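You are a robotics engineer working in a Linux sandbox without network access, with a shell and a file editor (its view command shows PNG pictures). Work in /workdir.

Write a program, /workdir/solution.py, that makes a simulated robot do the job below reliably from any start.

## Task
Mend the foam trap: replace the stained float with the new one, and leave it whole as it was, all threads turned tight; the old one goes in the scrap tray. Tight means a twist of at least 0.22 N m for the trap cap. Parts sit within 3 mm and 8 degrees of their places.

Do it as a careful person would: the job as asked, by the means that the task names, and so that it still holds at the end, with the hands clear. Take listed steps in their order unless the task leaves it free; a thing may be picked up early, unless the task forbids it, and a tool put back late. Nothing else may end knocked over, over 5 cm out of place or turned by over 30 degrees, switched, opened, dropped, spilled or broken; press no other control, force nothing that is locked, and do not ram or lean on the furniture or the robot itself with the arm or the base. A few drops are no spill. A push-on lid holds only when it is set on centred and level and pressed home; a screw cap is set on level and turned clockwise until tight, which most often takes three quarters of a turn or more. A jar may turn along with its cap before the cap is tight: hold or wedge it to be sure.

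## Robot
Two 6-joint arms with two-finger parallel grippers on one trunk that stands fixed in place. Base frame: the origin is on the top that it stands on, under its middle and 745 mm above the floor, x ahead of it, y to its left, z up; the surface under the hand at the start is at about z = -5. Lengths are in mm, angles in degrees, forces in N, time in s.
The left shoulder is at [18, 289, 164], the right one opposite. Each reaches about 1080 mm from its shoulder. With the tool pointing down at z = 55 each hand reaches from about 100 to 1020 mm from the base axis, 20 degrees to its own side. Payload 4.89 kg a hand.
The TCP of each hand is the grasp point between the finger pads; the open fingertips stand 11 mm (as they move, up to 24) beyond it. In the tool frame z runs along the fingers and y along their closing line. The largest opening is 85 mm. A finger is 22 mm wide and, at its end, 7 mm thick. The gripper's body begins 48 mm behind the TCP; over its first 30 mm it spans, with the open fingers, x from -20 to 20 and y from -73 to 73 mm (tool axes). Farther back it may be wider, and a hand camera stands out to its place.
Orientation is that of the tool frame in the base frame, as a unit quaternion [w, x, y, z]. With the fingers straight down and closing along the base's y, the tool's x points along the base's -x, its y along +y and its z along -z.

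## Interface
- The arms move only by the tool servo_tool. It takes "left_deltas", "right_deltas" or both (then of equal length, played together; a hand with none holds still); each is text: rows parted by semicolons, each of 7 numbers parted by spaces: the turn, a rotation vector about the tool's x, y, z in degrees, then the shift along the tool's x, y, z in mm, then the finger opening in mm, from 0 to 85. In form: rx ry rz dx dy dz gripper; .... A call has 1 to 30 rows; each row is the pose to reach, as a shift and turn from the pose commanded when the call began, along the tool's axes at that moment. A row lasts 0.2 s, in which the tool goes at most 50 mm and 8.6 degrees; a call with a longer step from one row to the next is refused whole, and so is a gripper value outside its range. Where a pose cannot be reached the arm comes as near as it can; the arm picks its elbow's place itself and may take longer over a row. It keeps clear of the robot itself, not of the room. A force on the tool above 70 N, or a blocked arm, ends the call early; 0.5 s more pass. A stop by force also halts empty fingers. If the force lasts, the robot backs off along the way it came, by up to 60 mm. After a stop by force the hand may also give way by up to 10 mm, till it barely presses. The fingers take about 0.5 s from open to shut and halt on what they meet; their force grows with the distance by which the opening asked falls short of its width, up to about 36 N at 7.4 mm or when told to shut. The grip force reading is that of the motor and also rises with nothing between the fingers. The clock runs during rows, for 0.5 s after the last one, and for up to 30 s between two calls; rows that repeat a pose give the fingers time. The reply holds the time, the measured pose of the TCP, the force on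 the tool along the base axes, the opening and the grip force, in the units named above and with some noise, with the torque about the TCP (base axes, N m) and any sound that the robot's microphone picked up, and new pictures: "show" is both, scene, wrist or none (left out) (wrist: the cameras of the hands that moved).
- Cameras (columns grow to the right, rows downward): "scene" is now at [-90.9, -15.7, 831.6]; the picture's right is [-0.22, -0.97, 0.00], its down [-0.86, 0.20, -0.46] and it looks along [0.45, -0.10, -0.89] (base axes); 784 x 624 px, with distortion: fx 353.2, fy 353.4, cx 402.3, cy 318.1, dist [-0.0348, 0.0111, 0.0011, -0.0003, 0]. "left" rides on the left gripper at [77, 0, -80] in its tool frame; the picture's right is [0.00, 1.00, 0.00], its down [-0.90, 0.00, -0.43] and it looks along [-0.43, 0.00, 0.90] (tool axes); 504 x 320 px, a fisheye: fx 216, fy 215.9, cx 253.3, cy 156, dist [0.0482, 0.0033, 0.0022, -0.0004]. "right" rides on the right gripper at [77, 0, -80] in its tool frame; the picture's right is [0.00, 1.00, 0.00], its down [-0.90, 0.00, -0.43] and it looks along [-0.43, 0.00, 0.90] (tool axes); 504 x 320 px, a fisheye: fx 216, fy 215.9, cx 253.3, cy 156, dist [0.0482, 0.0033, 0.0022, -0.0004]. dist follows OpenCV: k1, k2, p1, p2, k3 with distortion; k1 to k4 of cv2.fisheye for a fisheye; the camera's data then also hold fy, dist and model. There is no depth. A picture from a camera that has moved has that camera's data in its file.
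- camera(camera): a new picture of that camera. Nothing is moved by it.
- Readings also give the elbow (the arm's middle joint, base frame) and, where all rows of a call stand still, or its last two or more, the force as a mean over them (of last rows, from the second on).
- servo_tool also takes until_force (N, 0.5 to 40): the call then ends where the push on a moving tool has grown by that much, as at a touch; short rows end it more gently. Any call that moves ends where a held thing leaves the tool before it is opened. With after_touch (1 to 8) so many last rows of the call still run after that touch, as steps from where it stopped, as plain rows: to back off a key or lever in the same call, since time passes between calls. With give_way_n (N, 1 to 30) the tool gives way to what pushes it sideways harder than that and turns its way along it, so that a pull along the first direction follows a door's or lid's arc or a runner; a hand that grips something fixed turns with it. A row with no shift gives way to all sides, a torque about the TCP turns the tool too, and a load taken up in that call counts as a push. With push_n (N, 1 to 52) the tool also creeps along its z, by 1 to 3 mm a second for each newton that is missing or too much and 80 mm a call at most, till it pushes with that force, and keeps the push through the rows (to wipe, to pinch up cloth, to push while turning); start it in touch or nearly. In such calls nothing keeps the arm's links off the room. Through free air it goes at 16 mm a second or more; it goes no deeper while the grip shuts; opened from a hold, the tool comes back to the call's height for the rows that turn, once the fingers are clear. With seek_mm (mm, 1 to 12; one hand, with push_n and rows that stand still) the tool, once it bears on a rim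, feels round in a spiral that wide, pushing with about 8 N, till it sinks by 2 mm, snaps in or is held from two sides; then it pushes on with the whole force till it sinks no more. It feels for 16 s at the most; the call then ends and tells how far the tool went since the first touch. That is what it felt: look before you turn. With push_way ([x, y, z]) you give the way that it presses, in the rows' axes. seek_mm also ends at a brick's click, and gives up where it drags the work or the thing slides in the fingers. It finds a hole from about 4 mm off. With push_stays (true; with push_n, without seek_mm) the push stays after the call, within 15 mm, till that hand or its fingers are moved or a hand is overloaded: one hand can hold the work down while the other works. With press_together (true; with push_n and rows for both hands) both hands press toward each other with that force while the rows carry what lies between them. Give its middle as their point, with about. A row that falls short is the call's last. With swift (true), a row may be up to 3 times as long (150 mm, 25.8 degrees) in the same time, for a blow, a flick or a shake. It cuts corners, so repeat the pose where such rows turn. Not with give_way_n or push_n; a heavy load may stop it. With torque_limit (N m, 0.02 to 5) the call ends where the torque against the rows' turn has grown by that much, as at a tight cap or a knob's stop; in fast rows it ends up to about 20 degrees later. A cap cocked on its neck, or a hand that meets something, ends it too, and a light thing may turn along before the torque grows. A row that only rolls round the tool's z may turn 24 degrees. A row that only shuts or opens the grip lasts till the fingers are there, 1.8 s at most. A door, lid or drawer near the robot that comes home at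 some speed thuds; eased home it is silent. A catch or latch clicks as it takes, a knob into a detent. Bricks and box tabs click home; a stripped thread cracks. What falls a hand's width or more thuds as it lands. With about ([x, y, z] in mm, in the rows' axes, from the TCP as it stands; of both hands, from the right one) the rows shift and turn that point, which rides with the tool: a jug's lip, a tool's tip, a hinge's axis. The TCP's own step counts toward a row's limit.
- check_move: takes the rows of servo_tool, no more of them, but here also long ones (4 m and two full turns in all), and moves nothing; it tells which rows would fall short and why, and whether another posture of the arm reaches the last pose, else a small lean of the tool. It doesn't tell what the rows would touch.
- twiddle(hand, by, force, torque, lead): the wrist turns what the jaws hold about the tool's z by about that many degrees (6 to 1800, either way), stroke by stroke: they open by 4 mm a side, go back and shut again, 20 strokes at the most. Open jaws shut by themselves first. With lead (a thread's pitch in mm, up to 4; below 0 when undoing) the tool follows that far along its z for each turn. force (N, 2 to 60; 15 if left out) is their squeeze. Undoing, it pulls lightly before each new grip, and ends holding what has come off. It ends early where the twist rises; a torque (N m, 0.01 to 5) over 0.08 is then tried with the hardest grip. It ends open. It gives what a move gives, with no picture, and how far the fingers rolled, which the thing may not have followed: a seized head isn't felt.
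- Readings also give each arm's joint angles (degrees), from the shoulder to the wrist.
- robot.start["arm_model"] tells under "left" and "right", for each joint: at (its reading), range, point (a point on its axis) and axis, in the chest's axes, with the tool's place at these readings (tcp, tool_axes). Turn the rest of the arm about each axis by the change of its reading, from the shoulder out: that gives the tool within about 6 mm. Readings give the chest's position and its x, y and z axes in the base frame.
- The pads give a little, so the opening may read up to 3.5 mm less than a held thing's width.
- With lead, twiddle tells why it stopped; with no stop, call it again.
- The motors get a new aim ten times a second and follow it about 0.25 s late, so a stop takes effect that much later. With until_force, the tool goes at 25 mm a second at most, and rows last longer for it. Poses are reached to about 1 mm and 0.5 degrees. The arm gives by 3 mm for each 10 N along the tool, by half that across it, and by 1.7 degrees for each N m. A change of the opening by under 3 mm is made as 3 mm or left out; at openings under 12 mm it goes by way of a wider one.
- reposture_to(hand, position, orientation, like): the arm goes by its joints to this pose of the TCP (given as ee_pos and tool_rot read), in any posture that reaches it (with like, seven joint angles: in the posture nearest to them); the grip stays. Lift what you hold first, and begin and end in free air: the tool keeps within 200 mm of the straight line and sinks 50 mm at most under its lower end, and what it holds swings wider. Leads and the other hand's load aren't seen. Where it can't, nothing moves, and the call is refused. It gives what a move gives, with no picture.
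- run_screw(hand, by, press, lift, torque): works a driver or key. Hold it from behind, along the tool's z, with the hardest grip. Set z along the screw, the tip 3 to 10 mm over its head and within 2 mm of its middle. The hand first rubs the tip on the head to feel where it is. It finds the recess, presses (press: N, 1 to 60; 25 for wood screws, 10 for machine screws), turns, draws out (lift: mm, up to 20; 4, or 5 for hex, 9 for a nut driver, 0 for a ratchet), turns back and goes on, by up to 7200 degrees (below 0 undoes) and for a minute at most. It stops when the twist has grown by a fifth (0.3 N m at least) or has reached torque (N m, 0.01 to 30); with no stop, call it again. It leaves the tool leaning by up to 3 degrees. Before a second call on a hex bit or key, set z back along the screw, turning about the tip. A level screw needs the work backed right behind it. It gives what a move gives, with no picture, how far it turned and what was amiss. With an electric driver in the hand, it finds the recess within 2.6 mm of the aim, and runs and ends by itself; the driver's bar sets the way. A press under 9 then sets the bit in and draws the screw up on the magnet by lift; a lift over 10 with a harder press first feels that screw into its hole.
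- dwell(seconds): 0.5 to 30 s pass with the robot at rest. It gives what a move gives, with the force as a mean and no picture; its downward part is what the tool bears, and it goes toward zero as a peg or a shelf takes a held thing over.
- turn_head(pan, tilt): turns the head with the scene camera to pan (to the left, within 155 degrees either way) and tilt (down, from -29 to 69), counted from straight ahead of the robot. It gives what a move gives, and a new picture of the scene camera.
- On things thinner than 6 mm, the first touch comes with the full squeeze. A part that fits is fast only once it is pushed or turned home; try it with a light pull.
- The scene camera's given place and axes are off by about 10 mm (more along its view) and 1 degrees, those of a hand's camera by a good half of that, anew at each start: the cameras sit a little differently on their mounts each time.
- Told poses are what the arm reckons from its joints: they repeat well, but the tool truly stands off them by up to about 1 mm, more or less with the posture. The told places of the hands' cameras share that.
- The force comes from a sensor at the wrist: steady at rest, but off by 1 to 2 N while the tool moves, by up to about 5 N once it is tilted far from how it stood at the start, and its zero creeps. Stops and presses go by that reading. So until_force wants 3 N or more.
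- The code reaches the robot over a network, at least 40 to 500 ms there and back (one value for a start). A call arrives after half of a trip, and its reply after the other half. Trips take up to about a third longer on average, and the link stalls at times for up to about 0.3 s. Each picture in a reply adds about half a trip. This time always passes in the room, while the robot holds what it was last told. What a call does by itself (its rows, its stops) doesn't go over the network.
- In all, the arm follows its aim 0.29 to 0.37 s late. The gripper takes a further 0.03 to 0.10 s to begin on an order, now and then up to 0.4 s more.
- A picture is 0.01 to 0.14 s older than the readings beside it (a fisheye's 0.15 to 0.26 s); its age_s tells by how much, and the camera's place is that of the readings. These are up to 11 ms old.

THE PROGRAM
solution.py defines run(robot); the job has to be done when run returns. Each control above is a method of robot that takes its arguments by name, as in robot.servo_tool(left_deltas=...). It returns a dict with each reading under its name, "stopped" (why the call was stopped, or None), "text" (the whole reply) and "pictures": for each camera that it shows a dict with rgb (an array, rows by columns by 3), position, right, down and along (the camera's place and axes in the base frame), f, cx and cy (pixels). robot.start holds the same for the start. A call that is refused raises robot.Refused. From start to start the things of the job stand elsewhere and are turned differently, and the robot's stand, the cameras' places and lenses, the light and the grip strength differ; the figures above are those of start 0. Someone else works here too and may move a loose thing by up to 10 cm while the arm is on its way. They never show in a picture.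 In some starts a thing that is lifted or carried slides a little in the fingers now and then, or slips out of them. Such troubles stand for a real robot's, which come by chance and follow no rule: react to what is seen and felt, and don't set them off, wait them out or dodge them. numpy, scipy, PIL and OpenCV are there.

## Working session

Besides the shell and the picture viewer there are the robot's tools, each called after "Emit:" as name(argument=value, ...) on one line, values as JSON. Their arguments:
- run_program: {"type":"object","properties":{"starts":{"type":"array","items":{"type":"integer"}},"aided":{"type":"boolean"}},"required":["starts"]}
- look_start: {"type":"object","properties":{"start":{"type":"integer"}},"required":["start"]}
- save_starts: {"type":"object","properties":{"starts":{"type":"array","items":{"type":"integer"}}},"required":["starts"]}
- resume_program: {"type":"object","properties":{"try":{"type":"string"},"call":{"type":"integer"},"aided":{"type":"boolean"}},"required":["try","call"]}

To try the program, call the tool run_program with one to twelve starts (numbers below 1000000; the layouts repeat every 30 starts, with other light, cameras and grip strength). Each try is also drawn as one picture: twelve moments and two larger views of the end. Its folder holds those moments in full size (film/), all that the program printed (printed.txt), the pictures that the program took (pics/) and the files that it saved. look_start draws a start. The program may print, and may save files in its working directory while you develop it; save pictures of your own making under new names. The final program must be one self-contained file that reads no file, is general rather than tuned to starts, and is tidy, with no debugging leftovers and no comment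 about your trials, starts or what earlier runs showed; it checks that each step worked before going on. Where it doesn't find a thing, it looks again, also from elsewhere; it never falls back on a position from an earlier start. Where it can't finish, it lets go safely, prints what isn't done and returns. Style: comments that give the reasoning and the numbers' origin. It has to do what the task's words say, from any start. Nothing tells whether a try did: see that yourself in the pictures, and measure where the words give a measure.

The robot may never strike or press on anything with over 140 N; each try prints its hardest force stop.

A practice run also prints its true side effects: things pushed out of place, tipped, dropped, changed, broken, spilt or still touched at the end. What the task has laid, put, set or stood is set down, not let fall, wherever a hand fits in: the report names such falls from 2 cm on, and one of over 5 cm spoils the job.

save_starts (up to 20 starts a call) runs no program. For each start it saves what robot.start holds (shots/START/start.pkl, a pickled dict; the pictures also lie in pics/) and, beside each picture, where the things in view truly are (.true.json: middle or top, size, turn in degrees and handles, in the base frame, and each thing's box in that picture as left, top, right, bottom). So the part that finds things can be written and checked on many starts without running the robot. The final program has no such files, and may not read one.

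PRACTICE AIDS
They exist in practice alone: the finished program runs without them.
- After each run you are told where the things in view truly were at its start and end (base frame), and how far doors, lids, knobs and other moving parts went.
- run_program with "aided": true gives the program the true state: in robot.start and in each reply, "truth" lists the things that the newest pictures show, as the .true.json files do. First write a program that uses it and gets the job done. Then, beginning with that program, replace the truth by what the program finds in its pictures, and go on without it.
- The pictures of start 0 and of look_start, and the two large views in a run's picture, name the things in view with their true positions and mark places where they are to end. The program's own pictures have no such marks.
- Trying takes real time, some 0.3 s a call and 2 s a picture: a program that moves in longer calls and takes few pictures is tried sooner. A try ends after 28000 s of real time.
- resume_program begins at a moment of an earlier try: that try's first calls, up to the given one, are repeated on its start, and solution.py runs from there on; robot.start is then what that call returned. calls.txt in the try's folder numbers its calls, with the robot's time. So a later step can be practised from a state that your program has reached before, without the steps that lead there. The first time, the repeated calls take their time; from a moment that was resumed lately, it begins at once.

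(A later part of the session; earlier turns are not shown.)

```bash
        view = View(picture, self.mount_error, self.leaflet)
        for hull in self.arm.finger_hulls():
            view.hide(hull)
        return view

    def note_loose_things(self, view):
        """Someone may move things, so each picture brings up to date what it shows. Gives the parts seen."""
        if self.held:
            view.hide(self.held.hull(self.carried(self.hold)))
        self.tray = find_tray(view, self.table) or self.tray
        seen = []
        for part in self.parts:
            if part is not self.held and not part.mounted:
                place = find_standing(view, part, self.table)
                if place and self.in_tray(place.foot):
                    place = find_standing(view, part, self.table + TRAY_FLOOR)
                if place:
                    part.place = place
                    seen.append(part)
        return seen

    def in_tray(self, point):
        return bool(self.tray) and np.abs((point - self.tray.foot) @ self.tray.axes)[:2].max() < TRAY[1] / 2

    def look_round(self):
        """Pictures from well above the leaflet's top, which together show the bench from several sides."""
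        for x, y, azimuth in ((260, 60, 120), (300, -120, 180), (220, -140, 60), (330, 190, 180), (240, 170, 60)):
            self.go(Pose(np.array([x, y, self.table + 300]), azimuth, 10.0))
            yield self.look()

    def survey(self):
        self.park_right_arm()
        self.overview = View(self.robot.turn_head(pan=0, tilt=62)["pictures"]["scene"])
        self.leaflet = self.overview.leaflet = find_leaflet(self.overview, self.table)
        self.measure_trap(self.find_trap())

        # The scene camera is off by a centimetre or two; the button shows which way.
        button = find_button(self.overview, self.table + BUTTON_TOP)
        if button is not None:
            error = (self.trap - self.overview.place(button, self.table + BUTTON_TOP)) * [1, 1, 0]
            self.overview.eye = self.overview.eye + error
            self.leaflet = find_leaflet(self.overview, self.table)

        if not (self.tray and self.new.place):
            for view in self.look_round():
                self.note_loose_things(view)
                if self.tray and self.new.place:
                    break
            else:
                raise Trouble("the new float is nowhere in sight" if self.tray else "the tray is nowhere in sight")

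    def park_right_arm(self):
        """Swing it round to the back, stretched, so that its shoulder and elbow are far from the tray."""
        right = Arm(self.robot, "right")
        high = right.aim._replace(tcp=np.array([*right.position[:2], 430.0]))
        first = min(right.joints[0], 0.0)
        arc = [Pose(right.foot + turn(swing * UP) @ [520.0, 138.0, 430.0], 180 + swing, 0.0)
               for swing in np.linspace(first, -135, 5)]
        stopped = right.move(high, *arc, step=48.0)
        if stopped:
            raise Trouble("the right arm can't get out of the way: " + stopped)

    def find_trap(self):
        """Roughly where the cap's button is."""
        z = self.table + BUTTON_TOP
        for view in chain([self.overview], self.look_round()):
            px = find_button(view, z)
            if px is not None:
                return view.place(px, z)
        raise Trouble("the trap is nowhere in sight")

    def measure_trap(self, button):
        """Look at the button from all round; that tells both its place and how the camera sits."""
        # Azimuth, tilt, and the TCP from the button: toward the camera, sideways, up. Far and
        # sideways views tell the camera's turn, opposite ones its shift, tilted ones the height.
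        stations = ((120, 0, 0, 0, 135), (120, 0, 0, 90, 80), (120, 0, 0, -90, 80), (120, 0, -75, 0, 60),
                    (210, 0, 0, 0, 35), (150, 30, 0, 0, 40), (120, 0, 0, 0, 35), (90, -15, 0, 0, 40),
                    (60, 30, 0, 0, 40), (30, 0, 0, 0, 35))
        views, sightings = [], []
        self.place_trap(button)
        for azimuth, tilt, ahead, sideways, above in stations:
            pose = Pose(button + facing(azimuth, 0) @ [ahead, sideways, -above], azimuth, tilt)
            if self.clearance(pose, self.arm.opening) > 8 and self.arm.reaches(*self.way_to(pose)):
                self.go(pose)
                views.append(self.look())
                px = find_button(views[-1], button[2])
                if px is not None:
                    sightings.append((views[-1], px))
        if len(sightings) < 6:
            raise Trouble("the cap's button was seen too seldom to calibrate the camera")
        self.mount_error, button, scatter = calibrate(sightings, button)
        if scatter > 1.0:
            raise Trouble("the pictures of the cap's button don't agree")
        self.place_trap(button)
        for view in views:
            view.remount(self.mount_error)
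            self.note_loose_things(view)

    def place_trap(self, button):
        self.trap = button - BUTTON_TOP * UP
        self.table = self.trap[2]
        for part in (self.cap, self.tube, self.old):
            part.place, part.mounted = upright(self.trap + part.seat * UP), True

    # ----------------------------------------------------------------- planning

    def obstacles(self, but=()):
        """All that stands on the bench save the leaflet, as upright cylinders (x, y, radius, top z)."""
        found = [(x, y, radius, self.table + height) for x, y, radius, height in MAST]
        if self.trap is not None and "trap" not in but:
            # Its hose tails, its body, its rod.
            found += [(*self.trap[:2], r, self.table + h) for r, h in ((56, 32), (42, TUBE_SEAT), (4, ROD_TOP))]
        if self.tray and "tray" not in but:
            corners = self.tray.foot + np.array([(x, y, 0) for x in (-27, 27) for y in (-27, 27)]) @ self.tray.axes.T
            found += [(x, y, 34, self.table + TRAY[2]) for x, y, _ in corners]
        for part in self.parts:
            if part.place and part is not self.held and part not in but and not (part.mounted and "trap" in but):
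                top = part.hull()[:, 2].max()
                found += [(*part.point(h)[:2], part.radius, top) for h in np.linspace(0, part.height, 3)]
        return np.array(found)

    def gaps(self, balls, but=()):
        """How far each ball is from the nearest obstacle."""
        cylinders = self.obstacles(but)
        beside = apart(balls[:, None], cylinders) - cylinders[:, 2]
        above = balls[:, 2:3] - cylinders[:, 3]
        gaps = np.where((beside > 0) & (above > 0), np.hypot(beside, above), np.maximum(beside, above)).min(1)
        if self.leaflet:
            across, upward, before = leaflet_frame(self.leaflet, balls[:, :3]).T
            outside = np.max([np.abs(across) - LEAFLET_SIZE[0] / 2, upward - LEAFLET_SIZE[1], before], axis=0)
            gaps = np.minimum(gaps, outside - 8)    # its place is known to about 8 mm
        return gaps - balls[:, 3]

    def clearance(self, pose, opening, but=()):
        """The least gap round the hand, and what it holds, at this pose."""
        balls = self.arm.balls(pose, opening)
        if self.held:
            rim = pose.tcp + self.held.hull(self.hold)[::4] @ facing(*pose[1:]).T
            balls = np.vstack([balls, np.c_[rim, np.full(len(rim), 2.0)]])
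        return self.gaps(balls, but).min()

    def way_to(self, pose):
        """Up, across and down; across at a height that clears everything by 15 mm."""
        start = self.arm.aim
        hang = 25.0
        if self.held:
            hang = max(hang, *(-(self.held.hull(self.hold) @ facing(*p[1:]).T)[:, 2].min() for p in (start, pose)))
        # The tube is the tallest thing that someone might have put in the way, the trap the tallest of all.
        tallest = self.tube.height
        line = np.linspace(np.hstack(start), np.hstack(pose), 16)
        if self.trap is None or apart(line, self.trap).min() < 100:
            tallest = BUTTON_TOP + 5 if self.cap.mounted else ROD_TOP
        lowest = max(start.tcp[2], pose.tcp[2], self.table + tallest + 12 + hang)

        def least_gap(z):
            return min(self.gaps(self.arm.balls(Pose(np.array([x, y, z]), *angles), self.arm.width)).min()
                       for x, y, _, *angles in line)

        enough = min(12.0, least_gap(lowest + 200) - 1)
        z = next(z for z in lowest + np.arange(0, 201, 20) if least_gap(z) >= enough)
        return [p._replace(tcp=np.array([*p.tcp[:2], z])) for p in (start, pose)] + [pose]

    def go(self, pose):
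        stopped = self.arm.move(*self.way_to(pose))
        self.check_grip()
        if stopped:
            raise Trouble("the arm was stopped on its way: " + stopped)

    def choose(self, poses, opening, but=()):
        """Of these poses (the earlier the better) one with room round the hand that the arm can reach, or None."""
        ranked = []
        for order, pose in enumerate(poses):
            roll = self.arm.wrist(pose)[2]
            # Of the azimuths that differ by full turns, only that near the upright hand's is the wrist's own.
            upright_roll = self.arm.wrist(Pose(pose.tcp, 130.0, 0.0))[2] + pose.azimuth - 130
            room = self.clearance(pose, opening, but)
            if abs(roll) < 165 and abs(roll - upright_roll) < 120 and room > 2:
                ranked.append((0.03 * abs(roll) + 4 * order / len(poses) - min(room, 25), order))
        for _, order in sorted(ranked)[:60]:
            if self.arm.reaches(*self.way_to(poses[order])):
                return poses[order]
        return None

    def grips(self, part):
        """The poses in which a part can be gripped where it stands."""
        # A tilted finger's corner reaches lower, by a millimetre for each 10 degrees.
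        return [Pose(part.point(part.grip_height) + tilt / 10 * UP - GRIP_DEPTH * facing(azimuth, tilt)[:, 2],
                     azimuth, tilt) for tilt in part.tilts for azimuth in AZIMUTHS]

    def standing(self, foot, azimuth):
        """The pose that stands the held part upright with its foot there."""
        axis = self.hold.axes[:, 2]
        tilt = np.degrees(np.arctan2(axis[0], -axis[2]))
        return Pose(foot - facing(azimuth, tilt) @ self.hold.foot, azimuth, tilt)

    def free_spots(self):
        """Places on the bare mat to stand a part: with room for the hand, near the trap, in easy reach."""
        spots = bench_grid(15, self.table).reshape(-1, 3)
        # Pointing straight down, the hand gets no nearer than 280 mm to its arm's foot.
        reach = apart(spots, self.arm.foot)
        room = self.gaps(np.c_[spots + 10 * UP, np.zeros(len(spots))])
        merit = np.minimum(room, 90) - 0.15 * apart(spots, self.trap) + 0.2 * np.minimum(reach, 390)
        merit[(reach < 290) | (room < 45) | (spots[:, 0] < 100)] = -np.inf
        for i in np.argsort(-merit)[:np.isfinite(merit).sum()]:
            if self.overview.share("mat", spots[i] + rings((15, 0), (30, 0), (45, 0))) > 0.9:
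                yield spots[i]

    # ------------------------------------------------------ taking and carrying

    def bring(self, part, put):
        """Take a part, unless it is held already, and put it; start over if it gets out of the fingers."""
        for _ in range(6):
            try:
                if self.held is not part:
                    self.pick(part)
                self.lift()
                return put()
            except Retake as reason:
                print(f"The {part.name} has to be taken again: {reason}")
        raise Trouble(f"the {part.name} keeps getting out of the fingers")

    def pick(self, part):
        """Grip a part. A loose one is measured from above, and again between the open fingers."""
        opening = 2 * part.radius + 20
        for _ in range(8):
            grip = self.choose(self.grips(part), opening, ("trap",) if part.mounted else (part,))
            if grip is None:
                raise Trouble(f"the hand can't get at the {part.name}")
            planned = part.place.foot

            def aimed(above=0.0):
                return grip._replace(tcp=grip.tcp + part.place.foot - planned + above * UP)

            self.arm.opening = opening
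            clear = self.table + (max(ROD_TOP, part.seat + part.height) if part.mounted else self.tube.height)
            hover = clear + 35 - grip.tcp[2]
            self.go(aimed(hover))
            if not part.mounted:
                if part not in self.note_loose_things(self.look()):
                    self.search(part)
                    continue
                if apart(part.place.foot, planned) > 6 or self.clearance(aimed(), opening, (part,)) < 0:
                    continue
            self.arm.settle(aimed(hover))
            if self.arm.feel(aimed().tcp[2], 6):
                continue
            if not part.mounted:
                if part not in self.note_loose_things(self.look()) or apart(aimed().tcp, self.arm.position) > 5:
                    continue
                if apart(aimed().tcp, self.arm.position) > 0.8:
                    self.arm.settle(aimed())
            if self.close_on(part):
                return
        raise Trouble(f"the {part.name} could not be gripped")

    def close_on(self, part):
        """Shut the fingers, and note how the part sits in them. False if they don't meet it."""
        self.arm.fingers(0.0)
        if not self.spans(part):
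            self.arm.fingers(2 * part.radius + 20)
            return False
        foot = (part.place.foot - self.arm.position) @ self.arm.axes
        self.held, self.hold = part, Place(foot * [1, 0, 1], self.arm.axes.T @ part.place.axes)
        self.hold_seen = self.see_hold(self.look(), self.hold) or self.hold
        return True

    def spans(self, part):
        """The pads give, so the opening may read up to 3.5 mm less than the part's width."""
        return -4.0 < self.arm.width - 2 * part.radius < 2.5

    def search(self, part):
        for view in self.look_round():
            if part in self.note_loose_things(view):
                return
        raise Trouble(f"the {part.name} is nowhere in sight")

    def carried(self, hold):
        """A place in the tool's frame, in the base frame."""
        return Place(self.arm.position + self.arm.axes @ hold.foot, self.arm.axes @ hold.axes)

    def foot_height(self):
        return self.carried(self.hold).foot[2] - self.table

    def lower_to(self, height, force):
        """Feel down (or up) until the held part's foot is this high above the table."""
        stopped = self.arm.feel(self.arm.position[2] + height - self.foot_height(), force)
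        self.check_grip()
        return stopped

    def lift(self):
        """Draw the held part straight up off the rod, or off the table."""
        part = self.held
        if part.mounted:
            # The tube may sit tight on its seal; 40 N is the most that a push fit takes.
            if self.lower_to(ROD_TOP + 12, 40) and self.lower_to(ROD_TOP + 12, 40):
                raise Trouble(f"the {part.name} is stuck")
            part.mounted = False
        else:
            self.arm.shift(30 * UP, step=10.0)
            self.check_grip()
        self.check_hold()

    def check_grip(self):
        part = self.held
        if part and self.arm.width < 2 * part.radius - 8:
            part.place, self.held = upright([*self.carried(self.hold).foot[:2], self.table]), None
            raise Retake("it has slipped out")

    def see_hold(self, view, guess):
        """The held part's place in the tool's frame as the picture shows it, or None."""
        part, start = self.held, self.carried(guess)
        x, y, z = self.arm.axes.T
        # Between flat pads it can slide two ways, and swing about the line between them.
        freedoms = np.array([[*x, 0, 0, 0], [*y, 0, 0, 0], [*z, 0, 0, 0], [0, 0, 0, *y]])
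        best, found = 0.5, None
        for down, ahead in product((0, 5, 10, 16, -5), (0, 5, -5)):
            place, support = fit(view, part, start._replace(foot=start.foot + ahead * x - down * UP), freedoms)
            if support > best:
                best, found = support, place
            if best > 0.8:
                break
        return found and Place((found.foot - self.arm.position) @ self.arm.axes, self.arm.axes.T @ found.axes)

    def check_hold(self):
        """Look whether the held part has slid, and reckon with it if so. True if it has."""
        view = self.look()
        seen = self.see_hold(view, self.hold_seen)
        slid = False
        if seen:
            # The change from the first picture is free of the fit's own bias.
            part, swing = self.held, seen.axes @ self.hold_seen.axes.T
            slide = part.point(part.grip_height, seen) - part.point(part.grip_height, self.hold_seen)
            slid = np.linalg.norm(slide) > 1.2 or np.linalg.norm(turn_vector(swing)) > 1.5
            if slid:
                self.hold = Place(seen.foot + swing @ (self.hold.foot - self.hold_seen.foot), swing @ self.hold.axes)
                self.hold_seen = seen
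        self.note_loose_things(view)
        return slid

    def release(self, foot):
        """Let go of the held part, which now stands there."""
        part, self.held = self.held, None
        part.place = upright(foot)
        self.arm.fingers(2 * part.radius + 16)

    # ------------------------------------------------------------------ putting

    def hover_over(self, foot, above, but=()):
        """Bring the held part upright over a place where it is to stand. False if the hand can't work there."""
        pose = self.choose([self.standing(foot, azimuth) for azimuth in AZIMUTHS], 2 * self.held.radius + 16, but)
        if pose:
            self.go(self.standing(foot + above * UP, pose.azimuth))
        return pose is not None

    def set_down(self, floor):
        """Lower the held part until it is felt to stand on a floor this high, and let go."""
        name = self.held.name
        touched = self.lower_to(floor + 8, 5) or self.lower_to(floor - 12, 4)
        if not touched or self.foot_height() > floor + 15:
            raise Trouble(f"the {name} didn't come to stand where it should")
        self.release([*self.carried(self.hold).foot[:2], self.table + floor])

    def lay_aside(self):
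        for _ in range(4):
            spot = next((spot for spot in islice(self.free_spots(), 12) if self.hover_over(spot, 50)), None)
            if spot is None:
                break
            self.check_hold()
            if self.clearance(self.standing(spot, self.arm.aim.azimuth), 2 * self.held.radius + 16) > 2:
                self.arm.settle(self.standing(spot + 25 * UP, self.arm.aim.azimuth))
                return self.set_down(0.0)
        raise Trouble(f"there is no free place for the {self.held.name}")

    def see_tray(self):
        """Look at the tray from short of it, where the fingers don't cover it; failing that, from all round."""
        poses = [Pose(self.tray.foot - 70 * heading(azimuth) + 190 * UP, azimuth, self.arm.aim.tilt)
                 for azimuth in AZIMUTHS]
        pose = self.choose(poses, self.arm.width)
        if pose:
            self.go(pose)
        for view in chain([self.look()], self.look_round()):
            before = self.tray
            self.note_loose_things(view)
            if self.tray is not before:
                return
        raise Trouble("the tray is nowhere in sight")

    def lay_in_tray(self):
        for _ in range(4):
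            self.see_tray()
            floor = self.tray.foot + TRAY_FLOOR * UP
            # The float has 30 mm of play each way, the open fingers 15.
            spots = [floor] + [floor + 14 * heading(azimuth) for azimuth in (45, 135, 225, 315)]
            if not any(self.hover_over(spot, 45, ("tray",)) for spot in spots):
                raise Trouble("the hand can't get at the tray")
            self.check_hold()
            view = self.look()
            view.hide(self.held.hull(self.carried(self.hold)))
            if view.share("red", self.carried(self.hold).foot * [1, 1, 0] + rings((36, floor[2]))) > 0.8:
                self.set_down(TRAY_FLOOR)
                self.arm.shift(130 * UP)
                if self.old in self.note_loose_things(self.look()) and not self.in_tray(self.old.place.foot):
                    raise Retake("it stands beside the tray")
                return
        raise Trouble("the tray doesn't stay in its place")

    def fit_on(self, entries, deepest):
        """Lower the held part down the trap's axis to the height `deepest`.

        `entries` are the heights at which its foot may meet a rim. There it goes gently; where it is
        pushed aside by a chamfer it follows, and where it just stands on the rim it tries round about.
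        """
        part = self.held
        if not self.hover_over(self.trap + part.seat * UP, ROD_TOP + 12 - part.seat, ("trap",)):
            raise Trouble("the hand can't get at the trap")
        self.check_hold()
        part.mounted = True
        guesses = (r * heading(azimuth) for r in (1.5, 3.0) for azimuth in range(0, 360, 60))
        offset, height = np.zeros(3), ROD_TOP + 5
        for _ in range(12):
            self.arm.settle(self.standing(self.trap + offset + height * UP, self.arm.aim.azimuth))
            free = self.arm.force
            stages = [h for entry in entries for h in (entry + 5, entry - 6) if deepest < h < height - 2] + [deepest]
            if not any(self.lower_to(stage, 5) for stage in stages):
                return
            push, height = (self.arm.force - free) * [1, 1, 0], self.foot_height() + 5
            self.lower_to(height, 30)
            if self.check_hold():
                height = self.foot_height()
            elif np.linalg.norm(push) > 2 and np.linalg.norm(offset) < 3:
                offset = offset + 0.8 * push / np.linalg.norm(push)
            else:
                offset = next(guesses)
        raise Trouble(f"the {part.name} doesn't go on")

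    def press_home(self, force, slack):
        """Press the held part onto its seat; let go if it has come to within `slack` of that height."""
        part = self.held
        self.lower_to(part.seat - 4 - 0.3 * force, force)    # the arm gives 0.3 mm for each newton
        self.check_hold()
        if self.foot_height() > part.seat + slack:
            raise Trouble(f"the {part.name} stays {self.foot_height() - part.seat:.0f} mm above its seat")
        self.release(self.trap + max(self.foot_height(), part.seat) * UP)

    def thread_float(self):
        self.fit_on([ROD_TOP], FLOAT_SEAT + 6)
        self.press_home(4, 3.0)

    def seat_tube(self):
        # It goes over the boss that the float rests on, and over a seal round that.
        self.fit_on([FLOAT_SEAT], FLOAT_SEAT - 3)
        self.press_home(12, 2.0)

    def set_cap(self):
        # It comes to rest on the start of the thread, three turns above its seat.
        self.fit_on([ROD_TOP], CAP_SEAT + 3 * PITCH + 3)
        self.press_home(5, 3 * PITCH + 2.5)

    # ------------------------------------------------------------------ threads

    def unscrew_cap(self):
        self.pick(self.cap)
        for _ in range(5):      # a call turns it by two turns or so
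            stopped = self.arm.twiddle(by=-1800, force=30, lead=-PITCH)
            if "come off" in stopped and self.spans(self.cap):
                self.arm.opening = 0.0
                self.check_hold()
                return
        self.held = None
        raise Trouble("the cap doesn't come off")

    def tighten_cap(self):
        for _ in range(4):
            stopped = self.arm.twiddle(by=1800, lead=PITCH, torque=TIGHT)
            if "torque asked" in stopped:
                break
        else:
            raise Trouble("the cap doesn't get tight")
        self.arm.fingers(85.0)
        self.arm.shift(30 * UP)
        place, support = fit(self.look(), self.cap, upright(self.trap + CAP_SEAT * UP), np.eye(6)[2:3], (8, 4, 2))
        proud = place.foot[2] - self.table - CAP_SEAT
        if support < 0.5 or proud > 2:
            raise Trouble("the cap is tight, but not down on the tube")

    # ---------------------------------------------------------------------- end

    def withdraw(self):
        """Set down whatever is still held, and take the hand up and clear."""
        if self.held:
            self.lower_to(-12, 5)
            self.release(self.carried(self.hold).foot)
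        self.arm.shift(max(0.0, self.table + 300 - self.arm.aim.tcp[2]) * UP)


def run(robot):
    job = Job(robot)
    steps = job.steps()
    for number, (_, step) in enumerate(steps):
        try:
            step()
        except (Trouble, Retake, robot.Refused) as reason:
            print(f"Stopped: {reason}. Not done: " + "; ".join(name for name, _ in steps[number:]) + ".")
            break
    else:
        print("The trap is whole and tight with the new float in it; the stained one is in the tray.")
    try:
        job.withdraw()
    except (Retake, robot.Refused) as reason:
        print(f"The hand could not be taken clear: {reason}")
E
python3 - <<'E'
s=open('/workdir/dev/p1.py').read()
s=s.replace("from collections import namedtuple\n","from collections import namedtuple\nfrom itertools import chain, islice, product\n")
s=s.replace("TRAY = (110.0, 100.0, 22.0)","TRAY, TRAY_FLOOR = (110.0, 100.0, 22.0), 3.5")
s=s.replace("""    def hull(self):
        return self.place.foot + rings((self.radius, 0), (self.radius, self.height)) @ self.place.axes.T""","""    def hull(self, place=None):
        foot, axes = place or self.place
        return foot + rings((self.radius, 0), (self.radius, self.height)) @ axes.T""")
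open('/workdir/dev/p1.py','w').write(s)
s=open('/workdir/dev/p2.py').read()
s=s.replace("GRIP_DEPTH = 10.0 ","AZIMUTHS = np.arange(-60.0, 346.0, 15.0)    # all that the last joint allows anywhere on the bench\nGRIP_DEPTH = 10.0 ")
open('/workdir/dev/p2.py','w').write(s)
E
cat > dev/tail.py <<'E'


# ======== practice-only logging and watchdog ========
import time as _time, pickle as _pickle
np.set_printoptions(suppress=True, precision=1, linewidth=200)
_run = run
_N = {"cap": "trap cap", "tube": "sight tube"}
class _Spy:
    def __init__(s, r): s._r = r; s.start = r.start; s.Refused = r.Refused; s.n = 0; s.truth = {}; s.t0 = _time.time(); s.clock = 0; s.npic = 0
    def __getattr__(s, name):
        def f(**k):
            s.n += 1
            if s.n > 1500 or s.clock > 1800: raise SystemError("watchdog")
            r = getattr(s._r, name)(**k)
            s.clock = r.get("clock", s.clock)
            if name == "camera": s.truth = {t["name"]: t for t in r.get("truth") or [] if "centre" in t}; s.npic += 1
            odd = {a: b for a, b in r.items() if not a.startswith(("left", "right", "chest", "head", "every")) and a not in ("text", "truth", "pictures", "clock", "stopped", "taken")}
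            if name != "check_move" and (r["stopped"] or odd):
                print(f"   [{s.n} {s.clock:.0f}s] {name}", (r["stopped"] or "").replace("the force on the tool changed by as much as was asked", "TOUCH").split("; the commanded")[0], r.get("left_ee_pos"), r.get("left_ft_force"), "w", r.get("left_gripper_width"), odd or "")
            return r
        return f
_LOOKS = []
def _wrap(name, after):
    old = getattr(Job, name)
    def new(self, *a, **k):
        out = old(self, *a, **k); after(self, out, *a); return out
    setattr(Job, name, new)
def _true(j, part):
    return j.robot.truth.get(_N.get(part.name, part.name))
def _tag(j): return f"[{j.robot.n} {j.robot.clock:.0f}s pic{j.robot.npic - 1}]"
def _hold(j, out, *a):
    if not j.held: return print(_tag(j), "no hold")
    p = j.held; t = _true(j, p); c = j.carried(j.hold)
    print(_tag(j), "hold", p.name, out if isinstance(out, (bool, np.bool_)) else "", "az/tilt", np.array(j.arm.aim[1:]), "mid_t", p.middle(j.hold), "lean %.1f" % np.degrees(np.arccos(min(1, c.axes[2, 2]))), "h %.1f" % j.foot_height(), "w", j.arm.width,
          *(("ERR", p.middle(c) - t["centre"], "truetilt", t["tilt"]) if t else ()))
def _seen(j, out, view, guess):
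    p = j.held
    print("      seen", out and (p.point(p.grip_height, out) - p.point(p.grip_height, guess), round(float(turn_vector(out.axes @ guess.axes.T)[1]), 1)))
def _look(j, view, *a):
    _LOOKS.append(dict(pic={k: v for k, v in view.picture.items()}, mount=j.mount_error, leaflet=j.leaflet and tuple(j.leaflet), table=j.table, trap=j.trap, pos=j.arm.position, axes=j.arm.axes, width=j.arm.width,
                       held=j.held and j.held.name, hold=j.hold and tuple(j.hold), truth=j.robot.truth, call=j.robot.n, mounted=[p.name for p in j.parts if p.mounted], tray=j.tray and tuple(j.tray)))
_wrap("look", _look); _wrap("check_hold", _hold); _wrap("close_on", _hold); _wrap("see_hold", _seen)
_wrap("survey", lambda j, o: print(_tag(j), "survey trap", j.trap, "mount", j.mount_error, "tray", j.tray.foot, "new", j.new.place.foot, "leaflet", j.leaflet and j.leaflet.foot))
_wrap("release", lambda j, o, foot, *a: print(_tag(j), "release", np.array(foot) - [0, 0, j.table]))
_wrap("search", lambda j, o, p: print(_tag(j), "searched", p.name, p.place.foot, p.place.axes[:, 2]))
def run(robot):
    try: _run(_Spy(robot))
    finally: _pickle.dump(_LOOKS, open("looks.pkl", "wb"))
E
cat > dev/build.sh <<'E'
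#!/bin/bash
cd /workdir; cat dev/p1.py dev/p2.py > dev/full.py; cp dev/full.py solution.py
[ "$1" = final ] || cat dev/tail.py >> solution.py
python3 -c "import solution"
E
chmod +x dev/build.sh; dev/build.sh; sed -i 's/from p1 import \*/from full import */; s/^import p1/import full/' dev/off.py; python3 /tmp/a.py | head -3; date
```

```text
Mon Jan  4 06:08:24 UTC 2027Traceback (most recent call last):
  File "/tmp/a.py", line 9, in <module>
    print('button',np.abs(eb).max(0),'leaflet',np.mean(el,0),np.min(el,0),np.max(el,0),dt)
                                               ~~~~~~~^^^^^^
    return _methods._mean(a, axis=axis, dtype=dtype,
           ~~~~~~~~~~~~~~^^^^^^^^^^^^^^^^^^^^^^^^^^^
                          out=out, **kwargs)
                          ^^^^^^^^^^^^^^^^^^
    arr = asanyarray(a)
ValueError: setting an array element with a sequence. The requested array has an inhomogeneous shape after 2 dimensions. The detected shape was (39, 3) + inhomogeneous part.
```

Emit:
run_program(starts=[0,1,4,11], aided=true)

```text
start 0: the program ran to its end; ended at 42 s after 34 calls; force stops 0; side effects: none; picture: runs/011_start0/film.png
truly, at the start (base frame, mm): new float middle [195.0, 242.0, 11.0], turned -46.0 degrees; sight tube middle [184.0, -26.0, 80.0], turned -83.0 degrees; trap cap middle [184.0, -26.0, 134.0], turned -83.0 degrees; stained float middle [184.0, -26.0, 60.0], turned -83.0 degrees; scrap tray top [99.0, -216.0, -1.0], turned -98.0 degrees; leaflet middle [538.0, -47.0, 127.0], turned -82.0 degrees; beer line spares box middle [645.0, -446.0, 40.0], turned -76.0 degrees
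truly, at the end (base frame, mm): new float middle [195.0, 242.0, 11.0], turned -46.0 degrees; sight tube middle [184.0, -26.0, 80.0], turned -83.0 degrees; trap cap middle [184.0, -26.0, 134.0], turned -83.0 degrees; stained float middle [184.0, -26.0, 60.0], turned -83.0 degrees; scrap tray top [99.0, -216.0, -1.0], turned -98.0 degrees; leaflet middle [538.0, -47.0, 127.0], turned -82.0 degrees; beer line spares box middle [645.0, -446.0, 40.0], turned -76.0 degrees
Stopped: the cap's button was seen too seldom to calibrate the camera. Not done: finding the trap, the tray and the new float; unscrewing the cap; laying the cap aside; taking the tube off; putting the stained float in the tray; putting the new float on the rod; putting the tube back; putting the cap back; turning the cap tight.

start 1: the program ran to its end; ended at 262 s after 48 calls; force stops 0; side effects: none; picture: runs/011_start1/film.png
truly, at the start (base frame, mm): new float middle [104.0, 90.0, 13.0], turned 140.0 degrees; sight tube middle [234.0, 43.0, 81.0], turned -96.0 degrees; trap cap middle [234.0, 43.0, 136.0], turned -96.0 degrees; stained float middle [234.0, 43.0, 62.0], turned -96.0 degrees; scrap tray top [228.0, -123.0, 0.0], turned -97.0 degrees; leaflet middle [480.0, 101.0, 129.0], turned -103.0 degrees
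truly, at the end (base frame, mm): new float middle [104.0, 90.0, 13.0], turned 140.0 degrees; sight tube middle [234.0, 43.0, 81.0], turned -96.0 degrees; trap cap middle [234.0, 43.0, 140.0], turned -60.0 degrees; stained float middle [234.0, 43.0, 62.0], turned -96.0 degrees; scrap tray top [228.0, -123.0, 0.0], turned -97.0 degrees; leaflet middle [480.0, 101.0, 129.0], turned -103.0 degrees; scrap tray middle [228.0, -123.0, 7.0], turned -97.0 degrees
[33 50s pic9] survey trap [233.2  43.6  -4.4] mount [ 0.5 -1.3 -4.1  0.2 -0.   0.9] tray [ 231.4 -118.3   -4.4] new [101.2  89.7  -4.4] leaflet [297.  178.   -4.4]
      seen (array([-0.9,  0.1, -0.4]), 0.5)
[39 63s pic10] hold cap True az/tilt [135.   0.] mid_t [ 0.4  0.  11.7] lean 0.0 h 125.0 w 53.2 ERR [-0.8  0.6 -0.9] truetilt 0
   [40 129s] twiddle  [233.7, 43.0, 150.1] [0.7, -0.1, -0.2] w 67.2 {'fingers rolled': -870.0, 'strokes': 6}
   [41 210s] twiddle  [233.6, 42.7, 153.2] [0.5, -0.1, 0.4] w 66.0 {'fingers rolled': -620.0, 'strokes': 8}
   [42 253s] twiddle it has come off its thread and is still held [233.9, 42.6, 160.7] [0.2, 0.2, -1.2] w 52.4 {'fingers rolled': -461.0, 'strokes': 6}
      seen (array([ 0.8, -0.2,  3.8]), -1.2)
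[43 253s pic11] hold cap True az/tilt [284.3   0. ] mid_t [ 1.2 -0.2 15.5] lean 2.0 h 135.1 w 52.4 ERR [ 0.4 -1.3 -0.8] truetilt 2
      seen (array([0.1, 0.3, 0.1]), -0.1)
[45 256s pic12] hold cap False az/tilt [284.3   0. ] mid_t [ 1.2 -0.2 15.5] lean 1.1 h 151.3 w 52.4 ERR [ 0.4 -1.1 -0.6] truetilt 1
Stopped: there is no free place for the cap. Not done: laying the cap aside; taking the tube off; putting the stained float in the tray; putting the new float on the rod; putting the tube back; putting the cap back; turning the cap tight.
   [46 259s] servo_tool stopped in row 6 (left hand): TOUCH [233.9, 43.2, 155.4] [0.5, -0.4, 1.0] w 52.4 {'stopped in row 6 (left hand)': "the force on the tool changed by as much as was asked; the commanded pose now lies on the row's line, as far along as the tool got"}
[47 260s pic12] release [234.3  42.3 129.8]

start 4: the program ran to its end; ended at 44 s after 34 calls; force stops 0; side effects: none; picture: runs/011_start4/film.png
truly, at the start (base frame, mm): new float middle [320.0, 106.0, 7.0], turned 71.0 degrees; sight tube middle [220.0, 92.0, 76.0], turned -88.0 degrees; trap cap middle [220.0, 92.0, 130.0], turned -88.0 degrees; stained float middle [220.0, 92.0, 56.0], turned -88.0 degrees; scrap tray top [281.0, -117.0, -5.0], turned -63.0 degrees; leaflet middle [488.0, -26.0, 123.0], turned -91.0 degrees; scrap tray middle [281.0, -117.0, 2.0], turned -63.0 degrees
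truly, at the end (base frame, mm): new float middle [320.0, 106.0, 7.0], turned 71.0 degrees; sight tube middle [220.0, 92.0, 76.0], turned -88.0 degrees; trap cap middle [220.0, 92.0, 130.0], turned -88.0 degrees; stained float middle [220.0, 92.0, 56.0], turned -88.0 degrees; scrap tray top [281.0, -117.0, -5.0], turned -63.0 degrees; leaflet middle [488.0, -26.0, 123.0], turned -91.0 degrees; scrap tray middle [281.0, -117.0, 2.0], turned -63.0 degrees
Stopped: the cap's button was seen too seldom to calibrate the camera. Not done: finding the trap, the tray and the new float; unscrewing the cap; laying the cap aside; taking the tube off; putting the stained float in the tray; putting the new float on the rod; putting the tube back; putting the cap back; turning the cap tight.

start 11: the program ran to its end; ended at 42 s after 34 calls; force stops 0; side effects: none; picture: runs/011_start11/film.png
truly, at the start (base frame, mm): new float middle [137.0, 129.0, 12.0], turned 145.0 degrees; sight tube middle [222.0, -56.0, 81.0], turned -94.0 degrees; trap cap middle [222.0, -56.0, 135.0], turned -94.0 degrees; stained float middle [222.0, -56.0, 61.0], turned -94.0 degrees; scrap tray top [180.0, -295.0, 0.0], turned -117.0 degrees; leaflet middle [524.0, -34.0, 128.0], turned -76.0 degrees; beer line spares box middle [598.0, -553.0, 41.0], turned -87.0 degrees
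truly, at the end (base frame, mm): new float middle [137.0, 129.0, 12.0], turned 145.0 degrees; sight tube middle [222.0, -56.0, 81.0], turned -94.0 degrees; trap cap middle [222.0, -56.0, 135.0], turned -94.0 degrees; stained float middle [222.0, -56.0, 61.0], turned -94.0 degrees; scrap tray top [180.0, -295.0, 0.0], turned -117.0 degrees; leaflet middle [524.0, -34.0, 128.0], turned -76.0 degrees; scrap tray middle [180.0, -295.0, 7.0], turned -117.0 degrees
Stopped: the cap's button was seen too seldom to calibrate the camera. Not done: finding the trap, the tray and the new float; unscrewing the cap; laying the cap aside; taking the tube off; putting the stained float in the tray; putting the new float on the rod; putting the tube back; putting the cap back; turning the cap tight.
```

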